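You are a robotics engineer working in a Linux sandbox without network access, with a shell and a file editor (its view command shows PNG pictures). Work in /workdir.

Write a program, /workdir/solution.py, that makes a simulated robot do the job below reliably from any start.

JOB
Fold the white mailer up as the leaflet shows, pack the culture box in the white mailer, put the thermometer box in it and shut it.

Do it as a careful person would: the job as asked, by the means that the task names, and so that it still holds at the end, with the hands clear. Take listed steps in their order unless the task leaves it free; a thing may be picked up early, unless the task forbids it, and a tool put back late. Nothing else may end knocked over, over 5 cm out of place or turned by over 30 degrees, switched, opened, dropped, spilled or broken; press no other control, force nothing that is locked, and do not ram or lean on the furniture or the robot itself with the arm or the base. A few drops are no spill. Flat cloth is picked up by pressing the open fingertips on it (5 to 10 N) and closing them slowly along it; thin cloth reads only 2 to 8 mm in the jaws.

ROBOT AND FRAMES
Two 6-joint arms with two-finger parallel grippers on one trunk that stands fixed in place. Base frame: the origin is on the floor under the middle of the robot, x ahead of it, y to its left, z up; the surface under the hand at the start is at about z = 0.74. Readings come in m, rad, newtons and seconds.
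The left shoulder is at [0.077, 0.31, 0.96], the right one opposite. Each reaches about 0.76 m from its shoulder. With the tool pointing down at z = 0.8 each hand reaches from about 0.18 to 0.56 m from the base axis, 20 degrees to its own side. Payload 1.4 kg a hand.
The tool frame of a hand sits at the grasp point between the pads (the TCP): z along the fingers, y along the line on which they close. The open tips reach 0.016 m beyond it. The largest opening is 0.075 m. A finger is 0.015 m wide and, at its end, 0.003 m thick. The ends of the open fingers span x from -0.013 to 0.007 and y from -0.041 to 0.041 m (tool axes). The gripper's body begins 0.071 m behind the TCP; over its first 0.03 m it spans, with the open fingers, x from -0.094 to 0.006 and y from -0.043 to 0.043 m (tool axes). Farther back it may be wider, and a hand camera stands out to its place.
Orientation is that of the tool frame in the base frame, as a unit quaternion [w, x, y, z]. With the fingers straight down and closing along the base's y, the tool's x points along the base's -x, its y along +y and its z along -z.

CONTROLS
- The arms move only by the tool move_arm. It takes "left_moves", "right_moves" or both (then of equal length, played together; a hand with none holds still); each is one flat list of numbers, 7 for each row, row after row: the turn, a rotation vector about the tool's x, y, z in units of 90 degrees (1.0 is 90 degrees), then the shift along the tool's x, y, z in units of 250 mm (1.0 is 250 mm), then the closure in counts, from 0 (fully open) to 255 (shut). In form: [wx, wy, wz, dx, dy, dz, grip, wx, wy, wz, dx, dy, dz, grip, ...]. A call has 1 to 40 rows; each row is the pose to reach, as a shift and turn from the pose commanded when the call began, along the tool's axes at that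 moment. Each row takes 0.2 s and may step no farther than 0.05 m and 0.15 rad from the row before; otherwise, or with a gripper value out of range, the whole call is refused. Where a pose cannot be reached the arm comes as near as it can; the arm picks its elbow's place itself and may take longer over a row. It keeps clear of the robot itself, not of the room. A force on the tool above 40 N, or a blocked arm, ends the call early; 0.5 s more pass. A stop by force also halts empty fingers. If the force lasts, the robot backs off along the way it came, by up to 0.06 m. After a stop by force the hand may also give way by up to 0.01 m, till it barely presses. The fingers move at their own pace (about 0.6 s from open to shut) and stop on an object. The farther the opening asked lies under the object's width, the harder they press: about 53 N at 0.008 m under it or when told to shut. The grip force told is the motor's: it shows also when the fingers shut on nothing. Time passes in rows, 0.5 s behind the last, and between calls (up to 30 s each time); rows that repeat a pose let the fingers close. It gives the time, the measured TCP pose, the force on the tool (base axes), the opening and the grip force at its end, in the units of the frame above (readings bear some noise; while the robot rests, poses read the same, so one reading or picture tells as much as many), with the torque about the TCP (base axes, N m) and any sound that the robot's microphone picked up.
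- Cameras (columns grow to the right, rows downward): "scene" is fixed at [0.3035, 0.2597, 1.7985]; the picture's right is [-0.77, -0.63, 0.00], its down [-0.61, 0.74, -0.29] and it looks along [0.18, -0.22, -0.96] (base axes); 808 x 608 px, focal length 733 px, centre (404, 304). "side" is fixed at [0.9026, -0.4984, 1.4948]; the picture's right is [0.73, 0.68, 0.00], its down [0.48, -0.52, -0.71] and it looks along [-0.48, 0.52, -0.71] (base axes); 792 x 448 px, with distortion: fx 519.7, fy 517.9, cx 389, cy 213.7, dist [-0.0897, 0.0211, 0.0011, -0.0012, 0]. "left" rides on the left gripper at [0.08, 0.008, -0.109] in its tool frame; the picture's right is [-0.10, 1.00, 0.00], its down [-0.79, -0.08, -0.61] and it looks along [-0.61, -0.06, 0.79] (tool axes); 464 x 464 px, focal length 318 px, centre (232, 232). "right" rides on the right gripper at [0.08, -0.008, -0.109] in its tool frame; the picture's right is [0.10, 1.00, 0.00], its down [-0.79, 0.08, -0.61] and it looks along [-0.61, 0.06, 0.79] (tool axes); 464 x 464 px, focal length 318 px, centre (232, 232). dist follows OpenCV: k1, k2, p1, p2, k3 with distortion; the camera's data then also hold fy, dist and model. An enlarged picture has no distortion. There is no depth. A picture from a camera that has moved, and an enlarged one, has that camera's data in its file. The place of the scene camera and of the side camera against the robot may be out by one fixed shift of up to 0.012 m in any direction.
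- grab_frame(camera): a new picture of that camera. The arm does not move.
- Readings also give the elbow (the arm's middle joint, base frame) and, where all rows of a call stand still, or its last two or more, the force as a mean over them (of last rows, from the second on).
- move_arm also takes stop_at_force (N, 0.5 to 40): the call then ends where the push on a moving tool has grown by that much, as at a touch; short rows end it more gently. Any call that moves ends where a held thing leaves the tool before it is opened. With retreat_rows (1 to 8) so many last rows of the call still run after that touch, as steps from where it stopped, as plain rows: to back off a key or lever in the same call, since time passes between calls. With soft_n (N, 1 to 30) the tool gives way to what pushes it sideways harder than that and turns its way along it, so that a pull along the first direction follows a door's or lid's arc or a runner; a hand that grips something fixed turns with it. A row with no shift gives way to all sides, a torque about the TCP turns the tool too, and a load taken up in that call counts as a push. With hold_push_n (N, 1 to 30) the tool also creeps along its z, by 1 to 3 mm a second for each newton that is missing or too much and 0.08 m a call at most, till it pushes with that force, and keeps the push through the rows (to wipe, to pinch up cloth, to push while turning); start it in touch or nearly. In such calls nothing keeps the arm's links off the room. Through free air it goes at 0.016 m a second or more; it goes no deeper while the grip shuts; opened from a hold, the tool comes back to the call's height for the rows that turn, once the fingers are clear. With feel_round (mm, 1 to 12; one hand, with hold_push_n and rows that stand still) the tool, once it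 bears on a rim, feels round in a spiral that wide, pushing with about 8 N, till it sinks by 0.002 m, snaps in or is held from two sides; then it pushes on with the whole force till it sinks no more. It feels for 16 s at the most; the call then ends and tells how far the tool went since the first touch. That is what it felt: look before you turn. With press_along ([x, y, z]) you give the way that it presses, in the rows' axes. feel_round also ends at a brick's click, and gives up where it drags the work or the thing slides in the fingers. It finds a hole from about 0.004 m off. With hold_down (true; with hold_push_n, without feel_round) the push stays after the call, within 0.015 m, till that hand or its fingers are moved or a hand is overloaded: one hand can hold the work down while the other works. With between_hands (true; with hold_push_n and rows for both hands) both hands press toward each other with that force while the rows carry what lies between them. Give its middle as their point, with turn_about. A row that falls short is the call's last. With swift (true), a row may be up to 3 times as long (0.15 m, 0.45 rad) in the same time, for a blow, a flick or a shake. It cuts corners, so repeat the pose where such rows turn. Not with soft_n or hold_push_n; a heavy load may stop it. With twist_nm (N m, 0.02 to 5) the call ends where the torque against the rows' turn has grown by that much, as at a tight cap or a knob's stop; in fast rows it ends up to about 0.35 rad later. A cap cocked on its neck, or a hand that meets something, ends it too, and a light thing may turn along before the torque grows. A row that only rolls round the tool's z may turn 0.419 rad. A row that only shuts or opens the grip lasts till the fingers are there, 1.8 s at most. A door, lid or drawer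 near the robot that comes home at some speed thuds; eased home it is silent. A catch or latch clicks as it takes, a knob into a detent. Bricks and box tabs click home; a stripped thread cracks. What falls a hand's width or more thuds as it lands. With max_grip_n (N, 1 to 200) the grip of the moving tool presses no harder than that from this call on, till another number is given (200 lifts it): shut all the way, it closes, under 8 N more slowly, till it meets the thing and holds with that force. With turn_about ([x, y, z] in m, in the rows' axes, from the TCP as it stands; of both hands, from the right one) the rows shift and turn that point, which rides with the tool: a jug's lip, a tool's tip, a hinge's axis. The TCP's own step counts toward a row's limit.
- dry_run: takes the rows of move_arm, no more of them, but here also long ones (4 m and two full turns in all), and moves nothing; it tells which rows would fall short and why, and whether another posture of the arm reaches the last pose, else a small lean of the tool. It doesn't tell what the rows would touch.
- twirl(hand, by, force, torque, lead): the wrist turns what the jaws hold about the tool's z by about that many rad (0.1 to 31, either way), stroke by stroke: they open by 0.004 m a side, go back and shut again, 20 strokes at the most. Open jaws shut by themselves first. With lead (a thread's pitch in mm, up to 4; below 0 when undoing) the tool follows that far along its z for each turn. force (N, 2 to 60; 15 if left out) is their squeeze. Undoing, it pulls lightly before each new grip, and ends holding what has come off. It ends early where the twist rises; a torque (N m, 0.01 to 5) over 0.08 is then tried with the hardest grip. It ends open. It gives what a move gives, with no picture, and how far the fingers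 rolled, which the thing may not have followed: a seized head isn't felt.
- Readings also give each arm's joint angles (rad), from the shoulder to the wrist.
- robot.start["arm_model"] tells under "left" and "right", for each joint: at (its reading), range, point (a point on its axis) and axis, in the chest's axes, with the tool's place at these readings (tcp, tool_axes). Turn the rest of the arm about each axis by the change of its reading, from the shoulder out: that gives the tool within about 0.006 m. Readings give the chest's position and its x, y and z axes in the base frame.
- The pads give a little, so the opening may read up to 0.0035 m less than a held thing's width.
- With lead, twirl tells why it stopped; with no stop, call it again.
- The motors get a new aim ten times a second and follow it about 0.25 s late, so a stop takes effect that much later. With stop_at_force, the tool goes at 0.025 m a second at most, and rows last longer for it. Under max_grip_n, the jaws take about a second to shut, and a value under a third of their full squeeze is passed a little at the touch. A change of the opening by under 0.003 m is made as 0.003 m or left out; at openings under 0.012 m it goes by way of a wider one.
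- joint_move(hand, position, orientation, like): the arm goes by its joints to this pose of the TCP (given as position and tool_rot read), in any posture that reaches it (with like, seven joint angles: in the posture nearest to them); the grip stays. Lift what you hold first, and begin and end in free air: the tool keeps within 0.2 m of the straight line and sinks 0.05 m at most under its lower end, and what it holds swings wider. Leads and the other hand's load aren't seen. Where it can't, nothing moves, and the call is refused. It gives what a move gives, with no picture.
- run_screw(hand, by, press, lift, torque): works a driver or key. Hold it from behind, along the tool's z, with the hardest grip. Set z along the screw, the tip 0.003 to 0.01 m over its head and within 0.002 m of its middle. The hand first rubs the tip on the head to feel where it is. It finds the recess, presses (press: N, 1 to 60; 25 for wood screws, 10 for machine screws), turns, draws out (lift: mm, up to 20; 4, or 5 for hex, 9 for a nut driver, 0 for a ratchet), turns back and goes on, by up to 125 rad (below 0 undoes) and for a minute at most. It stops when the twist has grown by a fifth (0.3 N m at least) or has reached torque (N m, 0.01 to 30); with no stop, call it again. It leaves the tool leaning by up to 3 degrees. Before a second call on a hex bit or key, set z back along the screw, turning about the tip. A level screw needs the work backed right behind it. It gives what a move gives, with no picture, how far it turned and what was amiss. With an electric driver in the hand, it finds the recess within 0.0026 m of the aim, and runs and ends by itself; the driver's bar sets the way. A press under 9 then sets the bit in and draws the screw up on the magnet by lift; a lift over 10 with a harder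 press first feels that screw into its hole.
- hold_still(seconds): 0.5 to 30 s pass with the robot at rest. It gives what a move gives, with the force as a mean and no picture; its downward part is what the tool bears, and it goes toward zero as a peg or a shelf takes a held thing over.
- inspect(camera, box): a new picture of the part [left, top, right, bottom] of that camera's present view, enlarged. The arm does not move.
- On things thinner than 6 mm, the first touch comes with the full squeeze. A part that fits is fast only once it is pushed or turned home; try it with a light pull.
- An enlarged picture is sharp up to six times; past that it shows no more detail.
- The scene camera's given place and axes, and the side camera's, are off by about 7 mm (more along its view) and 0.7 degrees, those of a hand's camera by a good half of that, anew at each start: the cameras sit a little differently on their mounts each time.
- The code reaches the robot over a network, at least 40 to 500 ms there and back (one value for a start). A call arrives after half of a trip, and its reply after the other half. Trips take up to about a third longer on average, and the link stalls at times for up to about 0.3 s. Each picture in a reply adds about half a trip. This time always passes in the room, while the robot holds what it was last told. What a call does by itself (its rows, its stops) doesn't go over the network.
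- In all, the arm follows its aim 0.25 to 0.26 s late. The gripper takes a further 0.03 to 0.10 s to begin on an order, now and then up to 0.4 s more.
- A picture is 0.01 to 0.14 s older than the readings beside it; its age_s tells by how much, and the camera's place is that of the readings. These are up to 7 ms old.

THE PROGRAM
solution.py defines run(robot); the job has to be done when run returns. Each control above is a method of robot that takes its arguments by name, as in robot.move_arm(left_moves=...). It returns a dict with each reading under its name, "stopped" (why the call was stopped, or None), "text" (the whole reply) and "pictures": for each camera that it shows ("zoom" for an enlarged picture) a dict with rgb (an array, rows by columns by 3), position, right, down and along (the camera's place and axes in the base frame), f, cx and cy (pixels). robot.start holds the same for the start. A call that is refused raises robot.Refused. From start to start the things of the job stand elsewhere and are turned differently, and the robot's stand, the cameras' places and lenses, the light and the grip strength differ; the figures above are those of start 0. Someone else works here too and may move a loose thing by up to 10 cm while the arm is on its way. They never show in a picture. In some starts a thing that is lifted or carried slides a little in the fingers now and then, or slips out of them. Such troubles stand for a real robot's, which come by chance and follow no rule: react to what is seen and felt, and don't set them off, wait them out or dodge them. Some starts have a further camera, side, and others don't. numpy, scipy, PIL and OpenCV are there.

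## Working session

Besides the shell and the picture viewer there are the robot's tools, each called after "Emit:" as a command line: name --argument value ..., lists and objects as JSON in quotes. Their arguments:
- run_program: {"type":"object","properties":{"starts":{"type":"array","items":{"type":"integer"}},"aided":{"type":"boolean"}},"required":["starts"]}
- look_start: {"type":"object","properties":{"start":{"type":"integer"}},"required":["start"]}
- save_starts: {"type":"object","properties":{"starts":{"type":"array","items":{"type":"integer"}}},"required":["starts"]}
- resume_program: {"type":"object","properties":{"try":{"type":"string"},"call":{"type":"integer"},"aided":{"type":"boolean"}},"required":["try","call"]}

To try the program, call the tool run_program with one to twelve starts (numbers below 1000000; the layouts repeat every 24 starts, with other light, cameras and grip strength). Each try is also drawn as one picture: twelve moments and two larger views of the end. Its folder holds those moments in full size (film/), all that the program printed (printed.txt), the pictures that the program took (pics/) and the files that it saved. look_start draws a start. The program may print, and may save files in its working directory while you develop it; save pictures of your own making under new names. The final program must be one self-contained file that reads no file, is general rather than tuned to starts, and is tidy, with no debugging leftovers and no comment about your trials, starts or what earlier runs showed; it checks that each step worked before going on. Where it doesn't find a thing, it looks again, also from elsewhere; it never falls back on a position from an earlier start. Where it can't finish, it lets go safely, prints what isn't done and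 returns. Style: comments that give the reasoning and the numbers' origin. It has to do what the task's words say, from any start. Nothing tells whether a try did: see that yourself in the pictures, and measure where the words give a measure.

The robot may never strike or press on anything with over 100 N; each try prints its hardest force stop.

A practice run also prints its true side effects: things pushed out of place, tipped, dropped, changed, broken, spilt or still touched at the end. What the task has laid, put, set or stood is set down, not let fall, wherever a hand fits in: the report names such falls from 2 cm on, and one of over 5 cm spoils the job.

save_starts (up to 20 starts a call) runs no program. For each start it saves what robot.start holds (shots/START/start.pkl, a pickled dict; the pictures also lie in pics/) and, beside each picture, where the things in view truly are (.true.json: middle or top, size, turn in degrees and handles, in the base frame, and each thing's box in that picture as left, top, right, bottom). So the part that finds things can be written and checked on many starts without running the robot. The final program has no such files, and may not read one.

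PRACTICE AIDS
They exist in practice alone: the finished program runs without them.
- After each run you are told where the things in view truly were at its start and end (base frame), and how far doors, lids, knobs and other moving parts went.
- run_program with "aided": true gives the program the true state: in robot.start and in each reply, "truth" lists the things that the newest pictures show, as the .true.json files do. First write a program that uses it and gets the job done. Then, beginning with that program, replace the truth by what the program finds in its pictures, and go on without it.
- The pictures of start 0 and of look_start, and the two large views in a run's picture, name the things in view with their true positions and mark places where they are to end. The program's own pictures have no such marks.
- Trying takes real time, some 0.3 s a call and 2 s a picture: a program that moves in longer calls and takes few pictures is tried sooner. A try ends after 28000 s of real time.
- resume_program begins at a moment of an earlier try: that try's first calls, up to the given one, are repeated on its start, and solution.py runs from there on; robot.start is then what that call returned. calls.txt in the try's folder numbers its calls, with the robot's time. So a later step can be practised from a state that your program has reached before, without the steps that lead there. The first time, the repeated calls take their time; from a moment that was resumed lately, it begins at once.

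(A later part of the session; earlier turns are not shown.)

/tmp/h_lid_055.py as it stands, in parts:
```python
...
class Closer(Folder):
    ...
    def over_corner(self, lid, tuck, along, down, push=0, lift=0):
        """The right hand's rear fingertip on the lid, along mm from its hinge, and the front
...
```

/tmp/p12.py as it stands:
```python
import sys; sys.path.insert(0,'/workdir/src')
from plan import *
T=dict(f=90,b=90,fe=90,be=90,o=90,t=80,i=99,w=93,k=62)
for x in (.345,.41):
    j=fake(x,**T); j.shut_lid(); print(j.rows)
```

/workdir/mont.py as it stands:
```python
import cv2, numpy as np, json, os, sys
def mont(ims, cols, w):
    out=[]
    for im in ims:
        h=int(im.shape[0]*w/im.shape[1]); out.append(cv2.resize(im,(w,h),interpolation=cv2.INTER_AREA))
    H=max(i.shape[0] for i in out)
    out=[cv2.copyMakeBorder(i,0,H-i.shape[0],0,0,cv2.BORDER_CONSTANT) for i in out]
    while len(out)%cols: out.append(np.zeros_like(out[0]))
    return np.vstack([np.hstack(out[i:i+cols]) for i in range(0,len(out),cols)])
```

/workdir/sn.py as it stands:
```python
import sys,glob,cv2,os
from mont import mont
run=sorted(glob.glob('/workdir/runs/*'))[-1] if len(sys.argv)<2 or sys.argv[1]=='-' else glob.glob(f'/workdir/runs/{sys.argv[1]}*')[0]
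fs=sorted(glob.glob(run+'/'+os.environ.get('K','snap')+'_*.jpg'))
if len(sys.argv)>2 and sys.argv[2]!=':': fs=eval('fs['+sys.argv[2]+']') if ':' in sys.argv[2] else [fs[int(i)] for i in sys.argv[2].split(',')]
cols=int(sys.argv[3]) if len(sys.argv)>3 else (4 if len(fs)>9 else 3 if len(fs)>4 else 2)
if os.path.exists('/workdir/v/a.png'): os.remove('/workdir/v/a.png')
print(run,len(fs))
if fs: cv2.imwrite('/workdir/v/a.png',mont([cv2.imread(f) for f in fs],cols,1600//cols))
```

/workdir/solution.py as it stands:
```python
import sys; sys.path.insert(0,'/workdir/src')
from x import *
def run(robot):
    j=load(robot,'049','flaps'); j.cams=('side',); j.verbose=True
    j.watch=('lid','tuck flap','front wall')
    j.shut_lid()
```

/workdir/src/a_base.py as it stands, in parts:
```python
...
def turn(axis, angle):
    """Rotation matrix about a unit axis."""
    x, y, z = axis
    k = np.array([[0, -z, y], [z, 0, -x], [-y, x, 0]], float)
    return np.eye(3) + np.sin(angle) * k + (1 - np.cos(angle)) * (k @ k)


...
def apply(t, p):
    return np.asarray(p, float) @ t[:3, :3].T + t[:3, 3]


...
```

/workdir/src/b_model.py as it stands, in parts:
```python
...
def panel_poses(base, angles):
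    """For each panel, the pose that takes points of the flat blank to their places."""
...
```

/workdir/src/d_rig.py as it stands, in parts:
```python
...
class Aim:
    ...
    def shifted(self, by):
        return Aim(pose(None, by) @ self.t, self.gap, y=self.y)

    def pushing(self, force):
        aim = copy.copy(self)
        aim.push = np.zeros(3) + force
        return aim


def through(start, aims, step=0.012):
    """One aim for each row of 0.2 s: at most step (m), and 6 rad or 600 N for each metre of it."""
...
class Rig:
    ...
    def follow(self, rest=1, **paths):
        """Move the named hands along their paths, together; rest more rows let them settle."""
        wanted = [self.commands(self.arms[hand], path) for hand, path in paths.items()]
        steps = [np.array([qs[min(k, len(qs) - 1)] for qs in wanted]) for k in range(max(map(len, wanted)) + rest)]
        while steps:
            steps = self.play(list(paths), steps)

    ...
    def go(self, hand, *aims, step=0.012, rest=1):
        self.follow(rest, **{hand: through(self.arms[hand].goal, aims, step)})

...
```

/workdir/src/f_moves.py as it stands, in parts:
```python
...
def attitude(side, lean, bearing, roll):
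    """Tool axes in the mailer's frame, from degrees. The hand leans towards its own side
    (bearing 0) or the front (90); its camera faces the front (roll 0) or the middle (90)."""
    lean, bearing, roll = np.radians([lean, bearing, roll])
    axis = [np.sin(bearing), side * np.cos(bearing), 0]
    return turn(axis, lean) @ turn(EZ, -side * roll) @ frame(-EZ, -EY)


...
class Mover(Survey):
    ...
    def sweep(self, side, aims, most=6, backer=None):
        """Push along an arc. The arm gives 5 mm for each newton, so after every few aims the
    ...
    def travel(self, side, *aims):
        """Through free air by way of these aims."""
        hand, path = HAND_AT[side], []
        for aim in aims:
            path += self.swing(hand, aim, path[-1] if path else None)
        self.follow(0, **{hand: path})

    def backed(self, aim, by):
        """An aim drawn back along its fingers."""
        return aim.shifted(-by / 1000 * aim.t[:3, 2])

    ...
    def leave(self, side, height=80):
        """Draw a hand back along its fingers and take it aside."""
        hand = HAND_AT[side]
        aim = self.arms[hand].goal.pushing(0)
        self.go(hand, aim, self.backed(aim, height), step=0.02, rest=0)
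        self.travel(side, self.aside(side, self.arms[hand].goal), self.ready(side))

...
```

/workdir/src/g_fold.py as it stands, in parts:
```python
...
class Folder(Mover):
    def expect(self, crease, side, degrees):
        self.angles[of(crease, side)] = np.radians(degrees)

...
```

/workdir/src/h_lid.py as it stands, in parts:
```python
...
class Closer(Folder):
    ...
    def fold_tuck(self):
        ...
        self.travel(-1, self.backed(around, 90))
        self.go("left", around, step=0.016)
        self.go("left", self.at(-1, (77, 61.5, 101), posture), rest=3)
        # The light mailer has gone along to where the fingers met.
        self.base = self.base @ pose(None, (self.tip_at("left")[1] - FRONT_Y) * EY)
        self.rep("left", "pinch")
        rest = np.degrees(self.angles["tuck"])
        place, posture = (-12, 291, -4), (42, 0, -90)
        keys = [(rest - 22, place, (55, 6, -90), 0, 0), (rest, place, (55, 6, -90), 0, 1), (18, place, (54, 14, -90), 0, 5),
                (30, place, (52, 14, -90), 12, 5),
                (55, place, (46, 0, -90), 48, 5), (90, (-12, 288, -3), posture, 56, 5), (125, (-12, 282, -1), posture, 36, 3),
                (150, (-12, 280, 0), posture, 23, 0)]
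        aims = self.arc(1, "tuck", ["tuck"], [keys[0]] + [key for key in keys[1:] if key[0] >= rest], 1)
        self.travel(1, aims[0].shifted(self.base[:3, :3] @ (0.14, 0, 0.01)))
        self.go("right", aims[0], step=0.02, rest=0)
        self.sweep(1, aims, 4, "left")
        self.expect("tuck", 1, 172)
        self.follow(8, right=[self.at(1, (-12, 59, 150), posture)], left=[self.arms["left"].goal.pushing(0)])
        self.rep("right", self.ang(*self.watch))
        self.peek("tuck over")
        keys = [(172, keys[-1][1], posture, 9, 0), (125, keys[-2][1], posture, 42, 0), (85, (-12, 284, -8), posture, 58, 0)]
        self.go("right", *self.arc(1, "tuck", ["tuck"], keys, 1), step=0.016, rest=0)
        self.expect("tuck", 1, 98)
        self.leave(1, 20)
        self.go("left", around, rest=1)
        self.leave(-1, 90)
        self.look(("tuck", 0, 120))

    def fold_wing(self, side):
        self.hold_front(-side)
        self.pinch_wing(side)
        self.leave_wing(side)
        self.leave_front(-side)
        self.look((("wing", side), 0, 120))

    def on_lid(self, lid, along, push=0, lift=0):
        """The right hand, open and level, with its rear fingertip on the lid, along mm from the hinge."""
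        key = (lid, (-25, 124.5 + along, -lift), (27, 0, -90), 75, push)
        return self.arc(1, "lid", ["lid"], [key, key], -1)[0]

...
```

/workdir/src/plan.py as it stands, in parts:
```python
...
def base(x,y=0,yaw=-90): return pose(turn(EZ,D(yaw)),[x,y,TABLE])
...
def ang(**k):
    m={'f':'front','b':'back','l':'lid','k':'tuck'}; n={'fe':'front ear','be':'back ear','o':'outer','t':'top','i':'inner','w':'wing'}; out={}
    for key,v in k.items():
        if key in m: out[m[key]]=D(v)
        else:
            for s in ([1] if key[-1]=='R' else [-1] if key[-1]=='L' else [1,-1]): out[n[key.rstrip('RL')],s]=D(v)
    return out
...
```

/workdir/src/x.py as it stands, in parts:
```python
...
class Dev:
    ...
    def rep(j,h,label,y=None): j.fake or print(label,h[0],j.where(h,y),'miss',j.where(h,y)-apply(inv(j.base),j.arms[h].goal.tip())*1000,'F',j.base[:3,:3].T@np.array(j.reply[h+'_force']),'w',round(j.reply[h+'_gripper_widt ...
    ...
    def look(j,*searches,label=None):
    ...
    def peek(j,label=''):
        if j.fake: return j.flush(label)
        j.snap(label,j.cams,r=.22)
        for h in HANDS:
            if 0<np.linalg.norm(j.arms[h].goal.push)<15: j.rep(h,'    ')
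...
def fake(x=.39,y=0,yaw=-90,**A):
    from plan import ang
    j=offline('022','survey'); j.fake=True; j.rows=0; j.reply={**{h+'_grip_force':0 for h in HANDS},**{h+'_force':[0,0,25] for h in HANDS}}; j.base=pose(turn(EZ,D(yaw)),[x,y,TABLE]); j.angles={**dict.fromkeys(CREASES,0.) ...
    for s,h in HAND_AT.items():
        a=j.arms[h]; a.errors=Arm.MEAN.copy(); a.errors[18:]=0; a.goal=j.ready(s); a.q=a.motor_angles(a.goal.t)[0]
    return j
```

Emit:
resume_program --try "049_start12" --call 442 --aided true

```text
start 12: the program crashed; ended at 826 s after 28 calls; force stops 1, the hardest at 65 N; side effects: none; picture: runs/056_start12/film.png
truly, at the start (base frame, m): white mailer middle [0.395, 0.006, 0.741], turned -90.0 degrees; culture box middle [0.415, 0.313, 0.749], turned 2.0 degrees; white mailer inside top [0.399, 0.006, 0.743], turned -90.0 degrees; thermometer box middle [0.505, -0.293, 0.749], turned -89.0 degrees; white mailer right front ear middle [0.304, -0.122, 0.741], turned to -0.0 degrees (shut 90.0, open 0.0); white mailer left inner wall middle [0.395, 0.21, 0.741], turned to 0.0 degrees (shut 90.0, open 0.0); white mailer left wall top middle [0.395, 0.175, 0.741], turned to 0.0 degrees (shut 90.0, open 0.0); white mailer left outer wall middle [0.395, 0.141, 0.741], turned to 0.0 degrees (shut 90.0, open 0.0); white mailer right outer wall middle [0.396, -0.129, 0.741], turned to 0.0 degrees (shut 90.0, open 0.0); white mailer left front ear middle [0.303, 0.133, 0.741], turned to -0.0 degrees (shut 90.0, open 0.0); white mailer right wall top middle [0.396, -0.164, 0.741], turned to 0.0 degrees (shut 90.0, open 0.0); white mailer front wall middle [0.303, 0.005, 0.741], turned to 0.0 degrees (shut 90.0, open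 0.0); white mailer right inner wall middle [0.396, -0.199, 0.741], turned to 0.0 degrees (shut 90.0, open 0.0); white mailer left back ear middle [0.487, 0.133, 0.741], turned to 0.0 degrees (shut 90.0, open 0.0); white mailer right back ear middle [0.487, -0.121, 0.741], turned to 0.0 degrees (shut 90.0, open 0.0); white mailer back wall middle [0.488, 0.006, 0.741], turned to -0.0 degrees (shut 90.0, open 0.0)
truly, at the end (base frame, m): white mailer middle [0.337, -0.011, 0.741], turned -95.0 degrees; culture box middle [0.415, 0.313, 0.749], turned 2.0 degrees; white mailer inside top [0.341, -0.012, 0.743], turned -95.0 degrees; thermometer box middle [0.505, -0.293, 0.749], turned -89.0 degrees; white mailer lid middle [0.381, -0.015, 0.862], turned to 14.1 degrees (shut 90.0, open 0.0); white mailer tuck flap middle [0.338, -0.011, 0.924], turned to 66.2 degrees (shut 90.0, open 0.0); white mailer left outer wall middle [0.346, 0.092, 0.773], turned to 89.7 degrees (shut 90.0, open 0.0); white mailer left inner wall middle [0.345, 0.085, 0.775], turned to 99.3 degrees (shut 90.0, open 0.0); white mailer left wall top middle [0.346, 0.089, 0.805], turned to 80.0 degrees (shut 90.0, open 0.0); white mailer left lid wing middle [0.367, 0.073, 0.857], turned to 103.2 degrees (shut 90.0, open 0.0); white mailer left front ear middle [0.312, 0.091, 0.771], turned to 89.6 degrees (shut 90.0, open 0.0); white mailer right lid wing middle [0.351, -0.104, 0.857], turned to 92.9 degrees (shut 90.0, open 0.0); white mailer back wall middle [0.398, -0.016, 0.773], turned to 91.2 degrees (shut 90.0, open 0.0); white mailer front wall middle [0.276, -0.006, 0.773], turned to 90.4 degrees (shut 90.0, open 0.0); white mailer right wall top middle [0.329, -0.111, 0.805], turned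 to 80.8 degrees (shut 90.0, open 0.0); white mailer right inner wall middle [0.329, -0.107, 0.775], turned to 98.5 degrees (shut 90.0, open 0.0)
truly, parts that move: white mailer right front ear turns from 90 (shut) to 0 (open) degrees: -0 at the start, -0 to -0 on the way, -0 at the end; white mailer left inner wall turns from 90 (shut) to 0 (open) degrees: 0 at the start, 0 to 99.3 on the way, 99.3 at the end; white mailer left wall top turns from 90 (shut) to 0 (open) degrees: 0 at the start, 0 to 80 on the way, 80 at the end; white mailer left outer wall turns from 90 (shut) to 0 (open) degrees: 0 at the start, 0 to 90.4 on the way, 89.7 at the end; white mailer right outer wall turns from 90 (shut) to 0 (open) degrees: 0 at the start, 0 to 89.6 on the way, 89.6 at the end; white mailer left front ear turns from 90 (shut) to 0 (open) degrees: -0 at the start, -0 to 90 on the way, 89.6 at the end; white mailer right wall top turns from 90 (shut) to 0 (open) degrees: 0 at the start, 0 to 80.8 on the way, 80.8 at the end; white mailer front wall turns from 90 (shut) to 0 (open) degrees: 0 at the start, 0 to 90.4 on the way, 90.4 at the end
 @0.403,-0.009,-89 push [-0.   0.   3.5] miss [ 11.3 -45.7 -34.9] F [-2.2  6.8  6.9]
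    l=26.2 tf=69.1 fw=90.4 @0.402,-0.009,-90 push [-0.8  3.8  4.3] miss [ 12.1 -44.3 -33.7] F [-4.4  7.3  7.9]
    l=27.8 tf=71.9 fw=90.4 @0.402,-0.009,-90 push [-0.9  3.8  5.8] miss [ 10.4 -54.3 -37.3] F [-6.9  4.5 15. ]
    l=28.1 tf=72.2 fw=90.4 @0.402,-0.009,-90 push [-1.1  3.7  7.1] miss [ 11.3 -57.6 -39.1] F [-9.2  2.8 20.9]
    l=28.2 tf=72.4 fw=90.4 @0.402,-0.009,-90 push [-1.5  3.2  7.9] miss [ 10.5 -58.2 -39.2] F [-9.4  1.7 20.8]
l=28.3 tf=72.6 fw=90.4 @0.402,-0.009,-90 r [-13.1  16.7 102.6] miss [11.9 58.3 38.4] F [ 7.8 -0.5 22.6] w 75.3 1.7
l=29.2 tf=74.2 fw=90.4 @0.402,-0.009,-90 r [-10.6  14.5  96.6] miss [14.4 56.2 32.4] F [ 9.3 -3.1 30.3] w 75.3 1.4
l=28.4 tf=67.4 fw=90.4 @0.399,-0.009,-91 r [-16.6  15.1 112.2] miss [ 8.4 57.1 23. ] F [ 1.5  6.9 -1.8] w 74.9 1.1
call 470 STOPPED stopped in row 3 (left hand): the force on the tool passed its limit at 65 N (the readings are from after the stop); the commanded pose is now the measured one
   other hand lag {'left': array([-46.,  53., -83.])} -> {'left': array([-21.,  26., -28.])} force {'left': [-0.2, 1.4, 26.3]} -> {'left': [0.5, -0.1, -0.1]}
Traceback (most recent call last):
  File "solution.py", line 6, in run
    j.shut_lid()
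    ~~~~~~~~~~^^
  File "/workdir/src/h_lid.py", line 100, in shut_lid
    self.leave(1, 40)
    ~~~~~~~~~~^^^^^^^
  File "/workdir/src/f_moves.py", line 130, in leave
    self.go(hand, aim, self.backed(aim, height), step=0.02, rest=0)
    ~~~~~~~^^^^^^^^^^^^^^^^^^^^^^^^^^^^^^^^^^^^^^^^^^^^^^^^^^^^^^^^
  File "/workdir/src/d_rig.py", line 236, in go
    self.follow(rest, **{hand: through(self.arms[hand].goal, aims, step)})
    ~~~~~~~~~~~^^^^^^^^^^^^^^^^^^^^^^^^^^^^^^^^^^^^^^^^^^^^^^^^^^^^^^^^^^^
  File "/workdir/src/x.py", line 67, in follow
    try: return super().follow(rest,**paths)
                ~~~~~~~~~~~~~~^^^^^^^^^^^^^^
  File "/workdir/src/d_rig.py", line 197, in follow
    steps = self.play(list(paths), steps)
  File "/workdir/src/d_rig.py", line 233, in play
    raise Trouble(trouble)
d_rig.Trouble: stopped in row 3 (left hand): the force on the tool passed its limit at 65 N (the readings are from after the stop); the commanded pose is now the measured one
```

```bash
cd /workdir; head -24 runs/056_start12/printed.txt; python sn.py 056 : 2
```

```text
brace l [-105.2   -6.    58.6] miss [-4.2 -3.  -8.4] F [-4.   1.9 27.6] w 0.0 40.1
    l=0.7 tf=66.9 fw=90.4 @0.418,-0.007,-88 push [-0.   0.   0.2] miss [ 2.6 -3.4  4.2] F [1.  2.7 3.9]
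    l=2.5 tf=67.0 fw=90.4 @0.418,-0.007,-88 push [0.  0.5 0.1] miss [ 1.1 -0.4 -0.8] F [0.7 3.  2.1]
    l=5.6 tf=80.7 fw=90.4 @0.418,-0.007,-88 push [-0.2  0.4  1.5] miss [-1.3  0.7  0.8] F [-2.3 -3.  -0.6]
    l=7.6 tf=92.9 fw=90.4 @0.418,-0.007,-88 push [0.  0.4 2.5] miss [-1.5 -0.4  2.2] F [-1.2 -2.6  2. ]
    l=11.9 tf=101.1 fw=90.4 @0.418,-0.007,-88 push [0.5 0.7 2.6] miss [ 0.8 -3.9  2.2] F [-1.5 -2.6  1.9]
    l=3.0 tf=67.1 fw=90.4 @0.415,-0.008,-88 push [0.5 1.3 2.6] miss [ 8.3 -1.6  8.4] F [ 1.8  1.7 -0.9]
    l=4.6 tf=68.1 fw=90.4 @0.404,-0.009,-89 push [-0.1  1.6  1.9] miss [ 6.   1.  10.2] F [ 1.   4.5 -1.8]
    l=5.0 tf=85.5 fw=90.4 @0.404,-0.009,-89 push [-0.2  1.6  1.5] miss [ 5.2 -5.7 10.7] F [-0.8  6.   3.8]
    l=2.3 tf=92.6 fw=90.4 @0.404,-0.009,-89 push [-0.5  2.4  2.1] miss [  4.9 -15.8  20.3] F [-3.  10.2  3.7]
    l=5.1 tf=96.2 fw=90.4 @0.404,-0.009,-89 push [-0.9  3.4  2.7] miss [  4.7 -20.9  28.5] F [-2.2  7.6 -0.7]
    l=7.2 tf=102.1 fw=90.4 @0.404,-0.009,-89 push [-1.1  3.7  3. ] miss [  5.4 -26.4  44.3] F [-3.5  8.3 -1. ]
    l=7.0 tf=102.5 fw=90.4 @0.404,-0.009,-89 push [-1.2  3.8  3.1] miss [  5.1 -26.2  44.8] F [-3.1  9.3 -1.4]
tuck in | ([0.404, -0.009, 0.741], -89.0, 0) bw=90 fw=90 lfe=90 liw=99 llw=103 low=90 lwt=80 l=7 riw=98 rlw=93 rwt=81 tfk=102
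     l [-101.7   -3.5   64.8] miss [-0.7 -0.5 -2.2] F [-1.6  2.   3.5] w 0.0 40.1
     r [-19.9  -8.7  96.7] miss [ 5.1 44.8 26.2] F [3.1 1.4 9.3] w 74.9 1.2
l=24.2 tf=69.4 fw=90.4 @0.403,-0.009,-89 r [-13.2  22.8 113.2] miss [11.8 45.2 18.7] F [ 2.6  5.3 -0.3] w 74.9 1.1
    l=25.9 tf=69.2 fw=90.4 @0.403,-0.009,-89 push [-0.   0.   3.5] miss [ 11.3 -45.7 -34.9] F [-2.2  6.8  6.9]
    l=26.2 tf=69.1 fw=90.4 @0.402,-0.009,-90 push [-0.8  3.8  4.3] miss [ 12.1 -44.3 -33.7] F [-4.4  7.3  7.9]
    l=27.8 tf=71.9 fw=90.4 @0.402,-0.009,-90 push [-0.9  3.8  5.8] miss [ 10.4 -54.3 -37.3] F [-6.9  4.5 15. ]
    l=28.1 tf=72.2 fw=90.4 @0.402,-0.009,-90 push [-1.1  3.7  7.1] miss [ 11.3 -57.6 -39.1] F [-9.2  2.8 20.9]
    l=28.2 tf=72.4 fw=90.4 @0.402,-0.009,-90 push [-1.5  3.2  7.9] miss [ 10.5 -58.2 -39.2] F [-9.4  1.7 20.8]
l=28.3 tf=72.6 fw=90.4 @0.402,-0.009,-90 r [-13.1  16.7 102.6] miss [11.9 58.3 38.4] F [ 7.8 -0.5 22.6] w 75.3 1.7
l=29.2 tf=74.2 fw=90.4 @0.402,-0.009,-90 r [-10.6  14.5  96.6] miss [14.4 56.2 32.4] F [ 9.3 -3.1 30.3] w 75.3 1.4
/workdir/runs/056_start12 1
```

View /workdir/v/a.png

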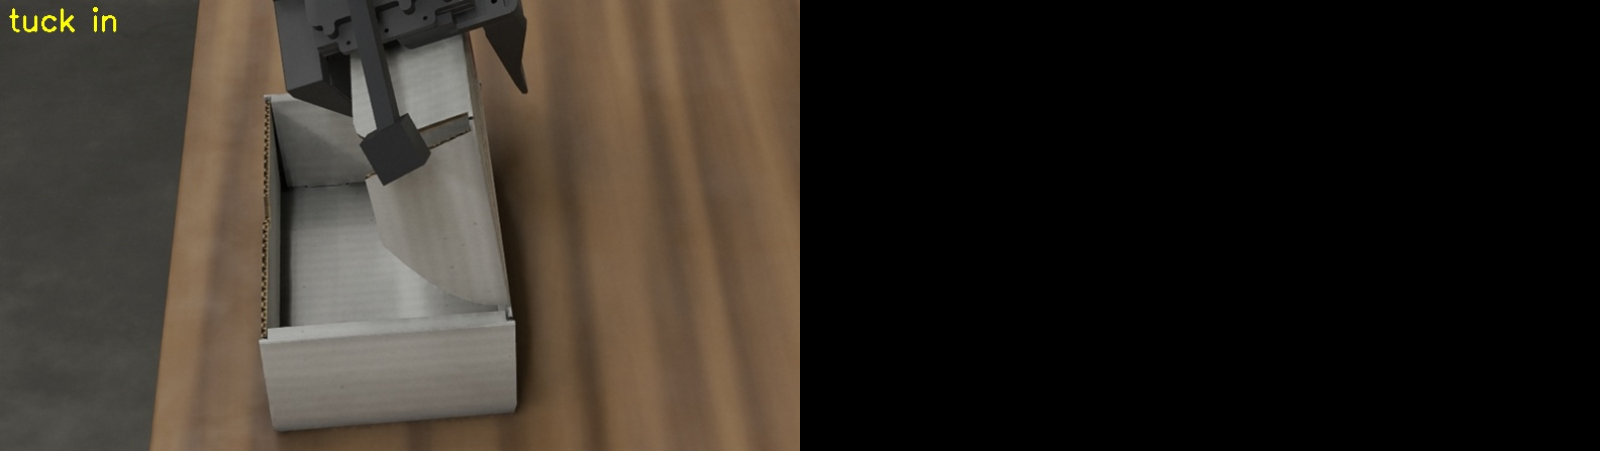

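```bash
cd /workdir; python - <<'E'
s=open('src/h_lid.py').read()
i=s.index('    def on_lid')
s=s[:i]+'''    def over_corner(self, lid, along, tuck=None, down=0, bend=0, push=0, lift=0, tilt=0):
        """The right hand's rear fingertip on the lid, along mm from its hinge, and the front one
        on the tuck, down mm from its crease; without tuck, the fingers are open. push and bend
        are the two tips' forces, square to the board."""
        angles = {**self.angles, "lid": np.radians(lid), **({"tuck": np.radians(tuck)} if tuck else {})}
        poses = panel_poses(np.eye(4), angles)
        rear = 1000 * apply(poses["lid"], np.array([-5, 124.5 + along, -lift]) / 1000)
        span = turn(EX, np.radians(tilt)) @ (-78.3 * EY)
        if tuck:
            span = 1000 * apply(poses["tuck"], np.array([-5, 244.1 + down, 0]) / 1000) - rear
        posture = turn(EX, np.arctan2(-span[2], -span[1])) @ attitude(1, 27, 0, -90)
        force = push * poses["lid"][:3, 2] + bend * poses["tuck"][:3, 2]
        aim = self.at(1, rear, posture, np.linalg.norm(span) / 1.044, -1, force)
        aim.angles, aim.axes = angles, self.base[:3, :3] @ poses["lid"][:3, :3]
        return aim

    def shut_lid(self):
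        brace = self.at(-1, (101, -3, 67), (29, 0, 35))
        self.travel(-1, self.backed(brace, 50))
        self.go("left", self.backed(brace, 8), rest=3)
        self.go("left", brace, brace.pushing(self.base[:3, :3] @ (3.5, 0, -24)), step=0.008)
        self.rep("left", "brace")
        rest = np.degrees(self.angles["tuck"])
        start = self.over_corner(0, 96, lift=10)
        self.travel(1, self.backed(start, 70))
        self.go("right", start)
        self.sweep(1, [self.over_corner(lid, 96, push=min(2.4, 0.12 * lid), tilt=min(0, 25 - lid) * 0.7) for lid in range(0, 46, 7)], 1.5)
        self.grip_limit = 14
        self.sweep(1, [self.over_corner(*key) for key in [
            (43, 94, rest - 12, 38, 0, 2), (43, 92, rest, 38, 0.5, 1.8), (43, 90, 82, 38, 2, 1.1), (44, 88, 95, 38, 3.2, 1.6),
            (45, 86, 106, 38, 4.2, 2.5), (48, 86, 114, 37, 5, 3.2), (54, 86, 114, 37, 5, 3.2), (59, 86, 114, 36, 5, 3.2),
            (64, 86, 113, 35, 5, 3.2), (69, 87, 110, 33, 4.8, 3)]], 3)
        self.peek("tuck in")
        self.grip_limit = 200
        self.expect("tuck", 1, 96)
        self.sweep(1, [self.over_corner(70, 90, 90, 22, 0, 2.5)] + [self.over_corner(lid, along, push=push) for lid, along, push in [
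            (72, 94, 3), (78, 98, 3.5), (84, 100, 4), (90, 102, 5)]], 4)
        for force in (10, 20):
            self.go("right", self.over_corner(90, 102, push=force))
            self.rep("right", self.ang(*self.watch))
        self.go("right", self.over_corner(90, 102), self.over_corner(90, 102, lift=25), step=0.006)
        self.rep("right", self.ang(*self.watch))
        self.expect("lid", 1, 90)
        self.expect("tuck", 1, 90)
        self.leave(1, 40)
        self.leave(-1, 40)
        self.look(("lid", 30, 92))
'''
open('src/h_lid.py','w').write(s)
E
python /tmp/p12.py
```

```text
-- tuck in r:tuck=1(f-1 shut_lid93 )
-- shut_lid113 
234
-- tuck in r:tuck=1(f-1 shut_lid93 )
-- shut_lid113 
233
```

Emit:
resume_program --try "049_start12" --call 442 --aided true

```text
start 12: the program ran to its end; ended at 834 s after 31 calls; force stops 0; side effects: none; picture: runs/057_start12/film.png
truly, at the start (base frame, m): white mailer middle [0.395, 0.006, 0.741], turned -90.0 degrees; culture box middle [0.415, 0.313, 0.749], turned 2.0 degrees; white mailer inside top [0.399, 0.006, 0.743], turned -90.0 degrees; thermometer box middle [0.505, -0.293, 0.749], turned -89.0 degrees; white mailer right front ear middle [0.304, -0.122, 0.741], turned to -0.0 degrees (shut 90.0, open 0.0); white mailer left inner wall middle [0.395, 0.21, 0.741], turned to 0.0 degrees (shut 90.0, open 0.0); white mailer left wall top middle [0.395, 0.175, 0.741], turned to 0.0 degrees (shut 90.0, open 0.0); white mailer left outer wall middle [0.395, 0.141, 0.741], turned to 0.0 degrees (shut 90.0, open 0.0); white mailer right outer wall middle [0.396, -0.129, 0.741], turned to 0.0 degrees (shut 90.0, open 0.0); white mailer left front ear middle [0.303,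 0.133, 0.741], turned to -0.0 degrees (shut 90.0, open 0.0); white mailer right wall top middle [0.396, -0.164, 0.741], turned to 0.0 degrees (shut 90.0, open 0.0); white mailer front wall middle [0.303, 0.005, 0.741], turned to 0.0 degrees (shut 90.0, open 0.0); white mailer right inner wall middle [0.396, -0.199, 0.741], turned to 0.0 degrees (shut 90.0, open 0.0); white mailer left back ear middle [0.487, 0.133, 0.741], turned to 0.0 degrees (shut 90.0, open 0.0); white mailer right back ear middle [0.487, -0.121, 0.741], turned to 0.0 degrees (shut 90.0, open 0.0); white mailer back wall middle [0.488, 0.006, 0.741], turned to -0.0 degrees (shut 90.0, open 0.0)
truly, at the end (base frame, m): white mailer middle [0.418, -0.007, 0.741], turned -88.0 degrees; culture box middle [0.415, 0.313, 0.749], turned 2.0 degrees; thermometer box middle [0.505, -0.293, 0.749], turned -89.0 degrees; white mailer right wall top middle [0.421, -0.107, 0.805], turned to 80.8 degrees (shut 90.0, open 0.0); white mailer left wall top middle [0.415, 0.093, 0.805], turned to 80.0 degrees (shut 90.0, open 0.0); white mailer right front ear middle [0.386, -0.108, 0.772], turned to 89.5 degrees (shut 90.0, open 0.0); white mailer right outer wall middle [0.421, -0.111, 0.773], turned to 89.6 degrees (shut 90.0, open 0.0); white mailer left front ear middle [0.381, 0.092, 0.772], turned to 89.5 degrees (shut 90.0, open 0.0); white mailer left outer wall middle [0.415, 0.096, 0.773], turned to 89.6 degrees (shut 90.0, open 0.0); white mailer right inner wall middle [0.42, -0.103, 0.775], turned to 98.5 degrees (shut 90.0, open 0.0); white mailer right lid wing middle [0.421, -0.098, 0.779], turned to 93.0 degrees (shut 90.0, open 0.0); white mailer left inner wall middle [0.415, 0.089, 0.775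], turned to 99.3 degrees (shut 90.0, open 0.0); white mailer left lid wing middle [0.416, 0.08, 0.779], turned to 103.2 degrees (shut 90.0, open 0.0); white mailer lid middle [0.418, -0.007, 0.802], turned to 91.4 degrees (shut 90.0, open 0.0); white mailer front wall middle [0.356, -0.009, 0.773], turned to 89.3 degrees (shut 90.0, open 0.0); white mailer tuck flap middle [0.359, -0.009, 0.772], turned to 88.1 degrees (shut 90.0, open 0.0)
truly, parts that move: white mailer right front ear turns from 90 (shut) to 0 (open) degrees: -0 at the start, -0 to 89.5 on the way, 89.5 at the end; white mailer left inner wall turns from 90 (shut) to 0 (open) degrees: 0 at the start, 0 to 99.3 on the way, 99.3 at the end; white mailer left wall top turns from 90 (shut) to 0 (open) degrees: 0 at the start, 0 to 80 on the way, 80 at the end; white mailer left outer wall turns from 90 (shut) to 0 (open) degrees: 0 at the start, 0 to 90.4 on the way, 89.6 at the end; white mailer right outer wall turns from 90 (shut) to 0 (open) degrees: 0 at the start, 0 to 89.6 on the way, 89.6 at the end; white mailer left front ear turns from 90 (shut) to 0 (open) degrees: -0 at the start, -0 to 89.5 on the way, 89.5 at the end; white mailer right wall top turns from 90 (shut) to 0 (open) degrees: 0 at the start, 0 to 80.8 on the way, 80.8 at the end; white mailer front wall turns from 90 (shut) to 0 (open) degrees: 0 at the start, 0 to 90.4 on the way, 89.3 at the end
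brace l [-105.2   -6.    58.6] miss [-4.2 -3.  -8.4] F [-4.   1.9 27.6] w 0.0 40.1
    l=6.4 tf=66.8 fw=90.4 @0.418,-0.006,-88 push [-0.   0.   0.8] miss [ 3.9 -5.3 -2.2] F [1.2 0.  4.4]
    l=21.8 tf=66.8 fw=90.4 @0.418,-0.006,-88 push [-0.1  0.9  2.8] miss [ 3.7 -5.8  0.9] F [1.  2.8 6.1]
    l=35.4 tf=66.8 fw=90.4 @0.418,-0.006,-88 push [-0.1  1.5  2.7] miss [ 1.6 -1.9  0.5] F [-2.7  0.2 -1.5]
    l=43.5 tf=66.8 fw=90.4 @0.418,-0.006,-88 push [-0.1  1.5  2.6] miss [0.3 0.2 1.5] F [-1.4 -1.2 -0.3]
    l=43.5 tf=66.8 fw=90.4 @0.418,-0.006,-88 push [-0.1  1.5  2.5] miss [0.4 0.2 1.8] F [-1.7 -1.4 -1.8]
    l=46.4 tf=66.7 fw=90.4 @0.418,-0.007,-88 push [-0.  -0.5  2. ] miss [ 1.4 -1.4  3.3] F [1.6 1.3 4.1]
    l=52.3 tf=89.5 fw=90.4 @0.418,-0.007,-88 push [ 0.  -2.8  1. ] miss [ 4.2 -0.6  8.4] F [ 1.3 -1.   2.9]
    l=58.2 tf=107.5 fw=90.4 @0.418,-0.007,-88 push [-0.1 -3.8  0.2] miss [ 5.6  0.8 11. ] F [ 1.  -2.4  1.1]
    l=64.2 tf=114.1 fw=90.4 @0.418,-0.007,-88 push [-0.4 -3.9 -0.4] miss [4.  0.1 3.4] F [ 1.3 -3.2  0.1]
    l=71.4 tf=115.2 fw=90.4 @0.418,-0.007,-88 push [-0.8 -4.1 -0.3] miss [ 3.7 -1.8 -0.3] F [-1.3 -4.9  1.6]
    l=71.7 tf=115.2 fw=90.4 @0.418,-0.007,-88 push [-1.1 -3.8 -0.3] miss [ 3.1 -1.5 -0.4] F [-1.6 -4.1  1.7]
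tuck in | ([0.418, -0.007, 0.741], -88.0, 0) bw=90 fw=90 liw=99 llw=103 low=90 lwt=80 l=72 riw=98 rlw=93 row=90 rwt=81 tfk=115
     r [ -1.9 -19.3  95.5] miss [ 3.1  1.6 -0.1] F [ 1.6 -3.3  3. ] w 37.8 2.4
    l=74.2 tf=101.7 fw=90.2 @0.418,-0.007,-88 push [-0.  0.  3.] miss [ 0.5 -6.3 -0.4] F [-0.6 -2.3  0.1]
    l=90.8 tf=88.9 fw=89.1 @0.418,-0.007,-88 push [0.2 1.1 3.3] miss [ 6.5  3.5 10.1] F [-0.2  0.4  2.9]
    l=91.0 tf=88.6 fw=89.2 @0.418,-0.007,-88 push [0.3 1.7 2.3] miss [ 5.7  1.8 -0.3] F [-0.2  0.5 10.6]
    l=91.0 tf=88.6 fw=89.2 @0.418,-0.007,-88 push [-0.4  1.3  3.2] miss [ 5.7  1.8 -0.3] F [-2.8  0.1 11.6]
l=91.2 tf=88.4 fw=89.2 @0.418,-0.007,-88 r [  2.7 -43.   63.1] miss [ 7.7 -1.3 -1.1] F [ 2.7 -1.5 20.9] w 74.5 0.0
l=91.5 tf=88.1 fw=89.2 @0.418,-0.007,-88 r [  7.  -46.1  56.2] miss [12.  -4.5 -8. ] F [ 3.1 -2.1 26.9] w 74.5 0.1
l=91.5 tf=88.1 fw=89.3 @0.418,-0.007,-88 r [ -1.4 -40.1  86.2] miss [ 3.6  2.  -2.9] F [ 0.   0.3 -2.6] w 74.9 0.1
shut_lid113 | 0.86 moved -1,-0,-0.1 front=90 back=91 lid=87(91!) tuck=89 oR=88 tR=77(81!) iR=98 feR=93(90!) beR=93 wR=93 oL=91 tL=77 iL=99 feL=89 beL=89 wL=104
```

```bash
cd /workdir
python - <<'E'
s=open('src/h_lid.py').read()
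a=s.index('        keys = [(rest - 22, place, (55, 6, -90)'); b=s.index('        self.leave(1, 20)')
s=s[:a]+'''        keys = [(rest - 22, place, (55, 6, -90), 0, 0), (rest, place, (55, 6, -90), 0, 1), (18, place, (54, 14, -90), 0, 5),
                (30, place, (52, 14, -90), 12, 5), (55, place, (46, 0, -90), 48, 5), (90, (-12, 288, -2), posture, 58, 5),
                (122, (-12, 284, -1), posture, 50, 5)]
        aims = self.arc(1, "tuck", ["tuck"], [keys[0]] + [key for key in keys[1:] if key[0] >= rest], 1)
        self.travel(1, aims[0].shifted(self.base[:3, :3] @ (0.14, 0, 0.01)))
        self.go("right", aims[0], step=0.02, rest=0)
        self.sweep(1, aims, 4, "left")
        self.rep("right", self.ang(*self.watch))
        keys = [keys[-1], keys[-2][:4] + (1.5,), (55, (-12, 288, -8), (46, 0, -90), 50, 0)]
        self.follow(0, right=through(self.arms["right"].goal, self.arc(1, "tuck", ["tuck"], keys, 1), 0.016),
                    left=[self.arms["left"].goal.pushing(0)])
        self.expect("tuck", 1, 66)
'''+s[b:]
s=s.replace('''        self.sweep(1, [self.over_corner(lid, 96, push=min(2.4, 0.12 * lid), tilt=min(0, 25 - lid) * 0.7) for lid in range(0, 46, 7)], 1.5)''',
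'''        self.sweep(1, [self.over_corner(lid, 96, push=min(2.2, 0.12 * lid), tilt=min(0, 20 - lid) * 0.7) for lid in range(0, 41, 8)], 1.5)''')
s=s.replace('''            (43, 94, rest - 12, 38, 0, 2), (43, 92, rest, 38, 0.5, 1.8), (43, 90, 82, 38, 2, 1.1), (44, 88, 95, 38, 3.2, 1.6),
            (45, 86, 106, 38, 4.2, 2.5), (48, 86, 114, 37, 5, 3.2), (54, 86, 114, 37, 5, 3.2), (59, 86, 114, 36, 5, 3.2),
            (64, 86, 113, 35, 5, 3.2), (69, 87, 110, 33, 4.8, 3)]], 3)''','''            (40, 94, rest - 12, 38, 0, 1.5), (40, 92, rest, 38, 0.5, 1), (40, 90, 82, 38, 2, 0.2), (41, 88, 95, 38, 3.2, 0.4),
            (42, 86, 106, 38, 4.2, 1), (46, 86, 114, 37, 5, 1.8), (53, 86, 114, 37, 5, 2.2), (59, 86, 114, 36, 5, 2.4),
            (64, 86, 113, 35, 5, 2.4), (69, 87, 110, 33, 4.8, 2.4)]], 3)''')
s=s.replace("for force in (10, 20):","for force in (10,):")
open('src/h_lid.py','w').write(s)
E
cat > /tmp/p13.py <<'E'
import sys; sys.path.insert(0,'/workdir/src')
from plan import *
T=dict(f=90,b=90,fe=90,be=90,o=90,t=80,i=99,wR=18)
for x in (.345,.41):
    j=fake(x,**T); j.fold_tuck(); j.fold_wing(1); j.fold_wing(-1); j.shut_lid(); print(j.rows)
E
python /tmp/p13.py; cat src/e_survey.py; cat runs/048*/solution.py; cat runs/022*/solution.py
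```

```text
-- fold_tuck55 l:wing-=-1(f-1 fold_tuck45 tuck-22)
-- fold_wing62 l:tuck*=-10(J5 hold_front14 ); r:lid=-4(f-1 pinch_wing18 ); r:wing+=-4(f-1 pinch_wing18 )
-- fold_wing62 r:tuck*=-10(J5 hold_front14 ); l:wing-=-4(f-1 pinch_wing15 ); l:lid=-4(f+1 pinch_wing18 )
-- tuck in r:tuck=1(f-1 shut_lid90 )
-- shut_lid110 
860
-- fold_tuck55 l:wing-=4(rail fold_tuck53 )
-- fold_wing62 l:tuck*=-12(J5 hold_front14 ); r:lid=-4(f-1 pinch_wing18 ); r:wing+=-4(f-1 pinch_wing18 )
-- fold_wing62 r:tuck*=-12(J5 hold_front14 ); l:wing-=-4(f-1 pinch_wing15 ); l:lid=-4(f+1 pinch_wing18 )
-- tuck in r:tuck=1(f-1 shut_lid90 )
-- shut_lid110 
864
from d_rig import *


def aimed(hand, point, pitch=0.0, lean=0.0, roll=0.0):
    """Tool pose with the fingertips at point: straight down and facing away from the
    shoulder, then pitched outwards, leant sideways and rolled (degrees, mirrored for the right)."""
    s = SIDE[hand]
    yaw = np.arctan2(point[1] - 0.3 * s, point[0] - 0.06)
    a, b, c = np.radians([pitch, lean, roll])
    r = turn(EZ, yaw) @ turn(EY, -a) @ turn(EX, s * b) @ turn(EZ, s * c) @ R_DOWN
    return pose(r, np.asarray(point, float) - TIP_Z * r[:, 2])


def lowest(t, opening=0.075):
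    return min(apply(t, p)[:, 2].min() for p in hand_parts(opening))


def parked(hand):
    return Aim(aimed(hand, [0.2, 0.55 * SIDE[hand], 0.95]), OPEN)


class Survey(Rig):
    """Finds the blank and uses it as the target on which arms and cameras are calibrated."""

    # (pitch, lean, roll) in degrees and height of the tips: spread over the postures of the job
    VIEWS = [(0, 0, 0, 0.22), (-10, 20, 60, 0.12), (25, 35, 100, 0.08), (45, 0, 50, 0.07), (10, -35, 20, 0.07),
             (35, -30, -40, 0.08), (0, -10, -100, 0.07), (30, 25, -80, 0.08), (-10, 30, -20, 0.06), (15, 0, 10, 0.05)]

    def __init__(self, robot):
        super().__init__(robot)
        self.scene = Picture(robot.start["pictures"]["scene"])
        self.base = None
        self.angles = dict.fromkeys(CREASES, 0.0)

    def scene_picture(self, pts=None, margin=15):
        """A picture of the scene camera, enlarged round these points."""
        if pts is None:
            pic = Picture(self.robot.grab_frame(camera="scene")["pictures"]["scene"])
        else:
            uv = self.scene.project(pts)
            h, w = self.scene.hidden.shape
            low = np.clip(uv.min(0) - margin, 0, [w - 40, h - 40])
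            high = np.clip(uv.max(0) + margin, low + 40, [w, h])
            pic = Picture(self.robot.inspect(camera="scene", box=[int(v) for v in (*low, *high)])["pictures"]["zoom"])
        pic.pose = self.scene.pose
        for hand in HANDS:
            pic.hide(self.body(hand), int(0.006 * pic.f))
        return pic

    def park(self, *hands):
        self.follow(**{hand: self.swing(hand, parked(hand)) for hand in hands})

    def view_of_blank(self, hand, pitch, lean, roll, height):
        """The reachable pose of this posture whose picture would fix the camera best."""
        arm, best = self.arms[hand], (-np.inf, None)
        for x in np.arange(0.24, 0.5, 0.04):
            for y in np.arange(-0.15, 0.26, 0.05):
                t = aimed(hand, [x, y * SIDE[hand], TABLE + height], pitch, lean, roll)
                if arm.motor_angles(t)[1] < 0.12 or apply(t, hand_parts(0)[-1])[:, 0].min() < 0.16:
                    continue
                t[2, 3] += max(0.0, TABLE + 0.05 - lowest(t))
                p = apply(inv(t @ arm.mount) @ self.base, RIM)
                uv = p[:, :2] / p[:, 2:]
                seen = (p[:, 2] > 0) & (np.abs(uv).max(1) < 0.68) & (uv[:, 1] < 0.6 * np.abs(uv[:, 0]) - 0.1)
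                if seen.sum() > 30:
                    score = np.log(np.sum(1 / p[seen, 2] ** 2)) + np.linalg.slogdet(np.cov(uv[seen].T))[1]
                    best = max(best, (score, t), key=lambda c: c[0])
        return best[1]

    def measure_camera(self, pic):
        """Place a hand camera on the blank; a poor fit is begun again from other headings."""
        told = pic.pose
        seeds = sorted(((a, b) for a in range(-2, 3) for b in range(-2, 3)), key=lambda s: np.hypot(*s))
        for a, b in seeds:
            pic.pose = told @ twist([0.09 * a, 0.09 * b, 0, 0, 0, 0])
            information, share = place_camera(pic, self.base)
            if share > 0.85:
                return information
        return None

    def calibrate(self, hand):
        arm = self.arms[hand]
        told, views, shots = arm.mount, [], []
        for k, posture in enumerate(self.VIEWS):
            t = self.view_of_blank(hand, *posture)
            if t is None:
                continue
            path = self.swing(hand, Aim(t, OPEN * (1 - k % 2)))
            self.follow(4, **{hand: [aim.shifted(EZ * max(0.0, TABLE + 0.05 - lowest(aim.t))) for aim in path]})
            self.learn_friction(hand)
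            pic = self.hand_picture(hand)
            shots.append((pic, arm.opening))
            information = self.measure_camera(pic)
            if information is not None:
                views.append((arm.q, arm.heading, pic.pose, information))
                if len(views) in (1, 3):
                    arm.calibrate(told, fit_mount(shots, told), views)
                    arm.goal = Aim(arm.true_pose(), arm.goal.gap)
        fingers = fit_mount(shots, told)
        misfit = arm.calibrate(told, fingers, views)
        arm.goal = Aim(arm.true_pose(), arm.goal.gap)
        print(hand, len(views), 'views', round(misfit, 2), arm.friction*1000,arm.droop*1000)
        self.park(hand)
        return views

    def survey(self):
        for hand in HANDS:
            self.take_over(hand)
        self.park(*HANDS)
        pic = self.scene_picture()
        self.base = place_blank(pic, find_blank(pic)[0])[0]
        pic = self.scene_picture(apply(self.base, RIM))
        self.base, share = place_blank(pic, self.base)
        place_camera(pic, self.base, (4, 3, 3))
        self.scene.pose = pic.pose
        for hand in HANDS:
            self.calibrate(hand)
import sys; sys.path.insert(0,'/workdir/src')
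from x import *
def run(robot):
    j=load(robot,'037','back'); j.cams=('side',); j.clicks=0
    j.watch=('front wall','back wall')
    j.fold_ears(1); j.fold_ears(-1); dev.save(j,'ears')
    if np.degrees(j.angles['back'])<82:
        j.hold_front(1); j.right_wall(-1,'back'); j.leave_front(1); j.look(('back',40,100)); dev.save(j,'walls')
    j.watch=('right wall top','right inner wall')
    j.fold_side(1); dev.save(j,'side1')
    j.watch=('left wall top','left inner wall')
    j.fold_side(-1); dev.save(j,'sides')
import sys; sys.path.insert(0,'/workdir/src')
from x import *
def run(robot):
    j=X(dev.Proxy(robot)); j.start_no=dev.start_no(); j.survey(); dev.save(j,'survey')
    h='right'; W='front wall'; x=45
    def rr(phi): return turn(EX,-D(phi))@frame([-.15,0,-1],[1,0,0])
    f=np.sign(rr(0)[1,1]); P=(0,0,-20); y=-53
    j.follow(right=j.swing(h,j.at([x,y,60],rr(-3),OPEN,f)))
    j.go(h,j.at([x,y,12],rr(-3),OPEN,f)); j.go(h,j.at([x,y,3],rr(-3),OPEN,f),j.at([x,y,3],rr(-3),OPEN,f,P),step=.005); j.rep(h,'down')
    j.snap('down',['right'])
    for cyc in range(2):
        gap=OPEN; phi=-3 if cyc==0 else 0
        while j.reply[h+'_grip_force']<5 and gap>.045:
            gap-=.0035; j.go(h,j.at([x,y,3],rr(phi),gap,f,P)); j.rep(h,f'gap {gap*1000:.0f} '+j.ang(W),f*.522*j.arms[h].opening)
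        for phi,g in [(10,gap),(18,gap-.003),(28,gap-.003)]:
            j.go(h,j.at([x,y,3],rr(phi),g,f,P),step=.008); j.rep(h,f'phi {phi} '+j.ang(W),f*.522*j.arms[h].opening)
        j.snap('rolled',['right'])
        j.go(h,j.at([x,y,3],rr(28),OPEN,f,P),j.at([x,y,3],rr(0),OPEN,f,P)); j.rep(h,'back '+j.ang(W))
    P=(0,0,-10)
    for g in (.055,.045,.035,.02,.008):
        j.go(h,j.at([x,y,3],rr(0),g,f,P),step=.004); j.rep(h,'close '+j.ang(W))
    j.snap('closed',['right','side'])
    j.go(h,j.at([x,y,3],rr(14),g,f,P),step=.008); j.rep(h,'over '+j.ang(W))
    j.go(h,j.at([x,y,3],rr(0),.03,f,P),step=.008); j.rep(h,'let go '+j.ang(W))
    j.go(h,j.at([x,y,3],rr(0),.03,f),j.at([x,y+5,100],rr(0),.03,f)); j.snap('end')
    dev.save(j,'front')
```

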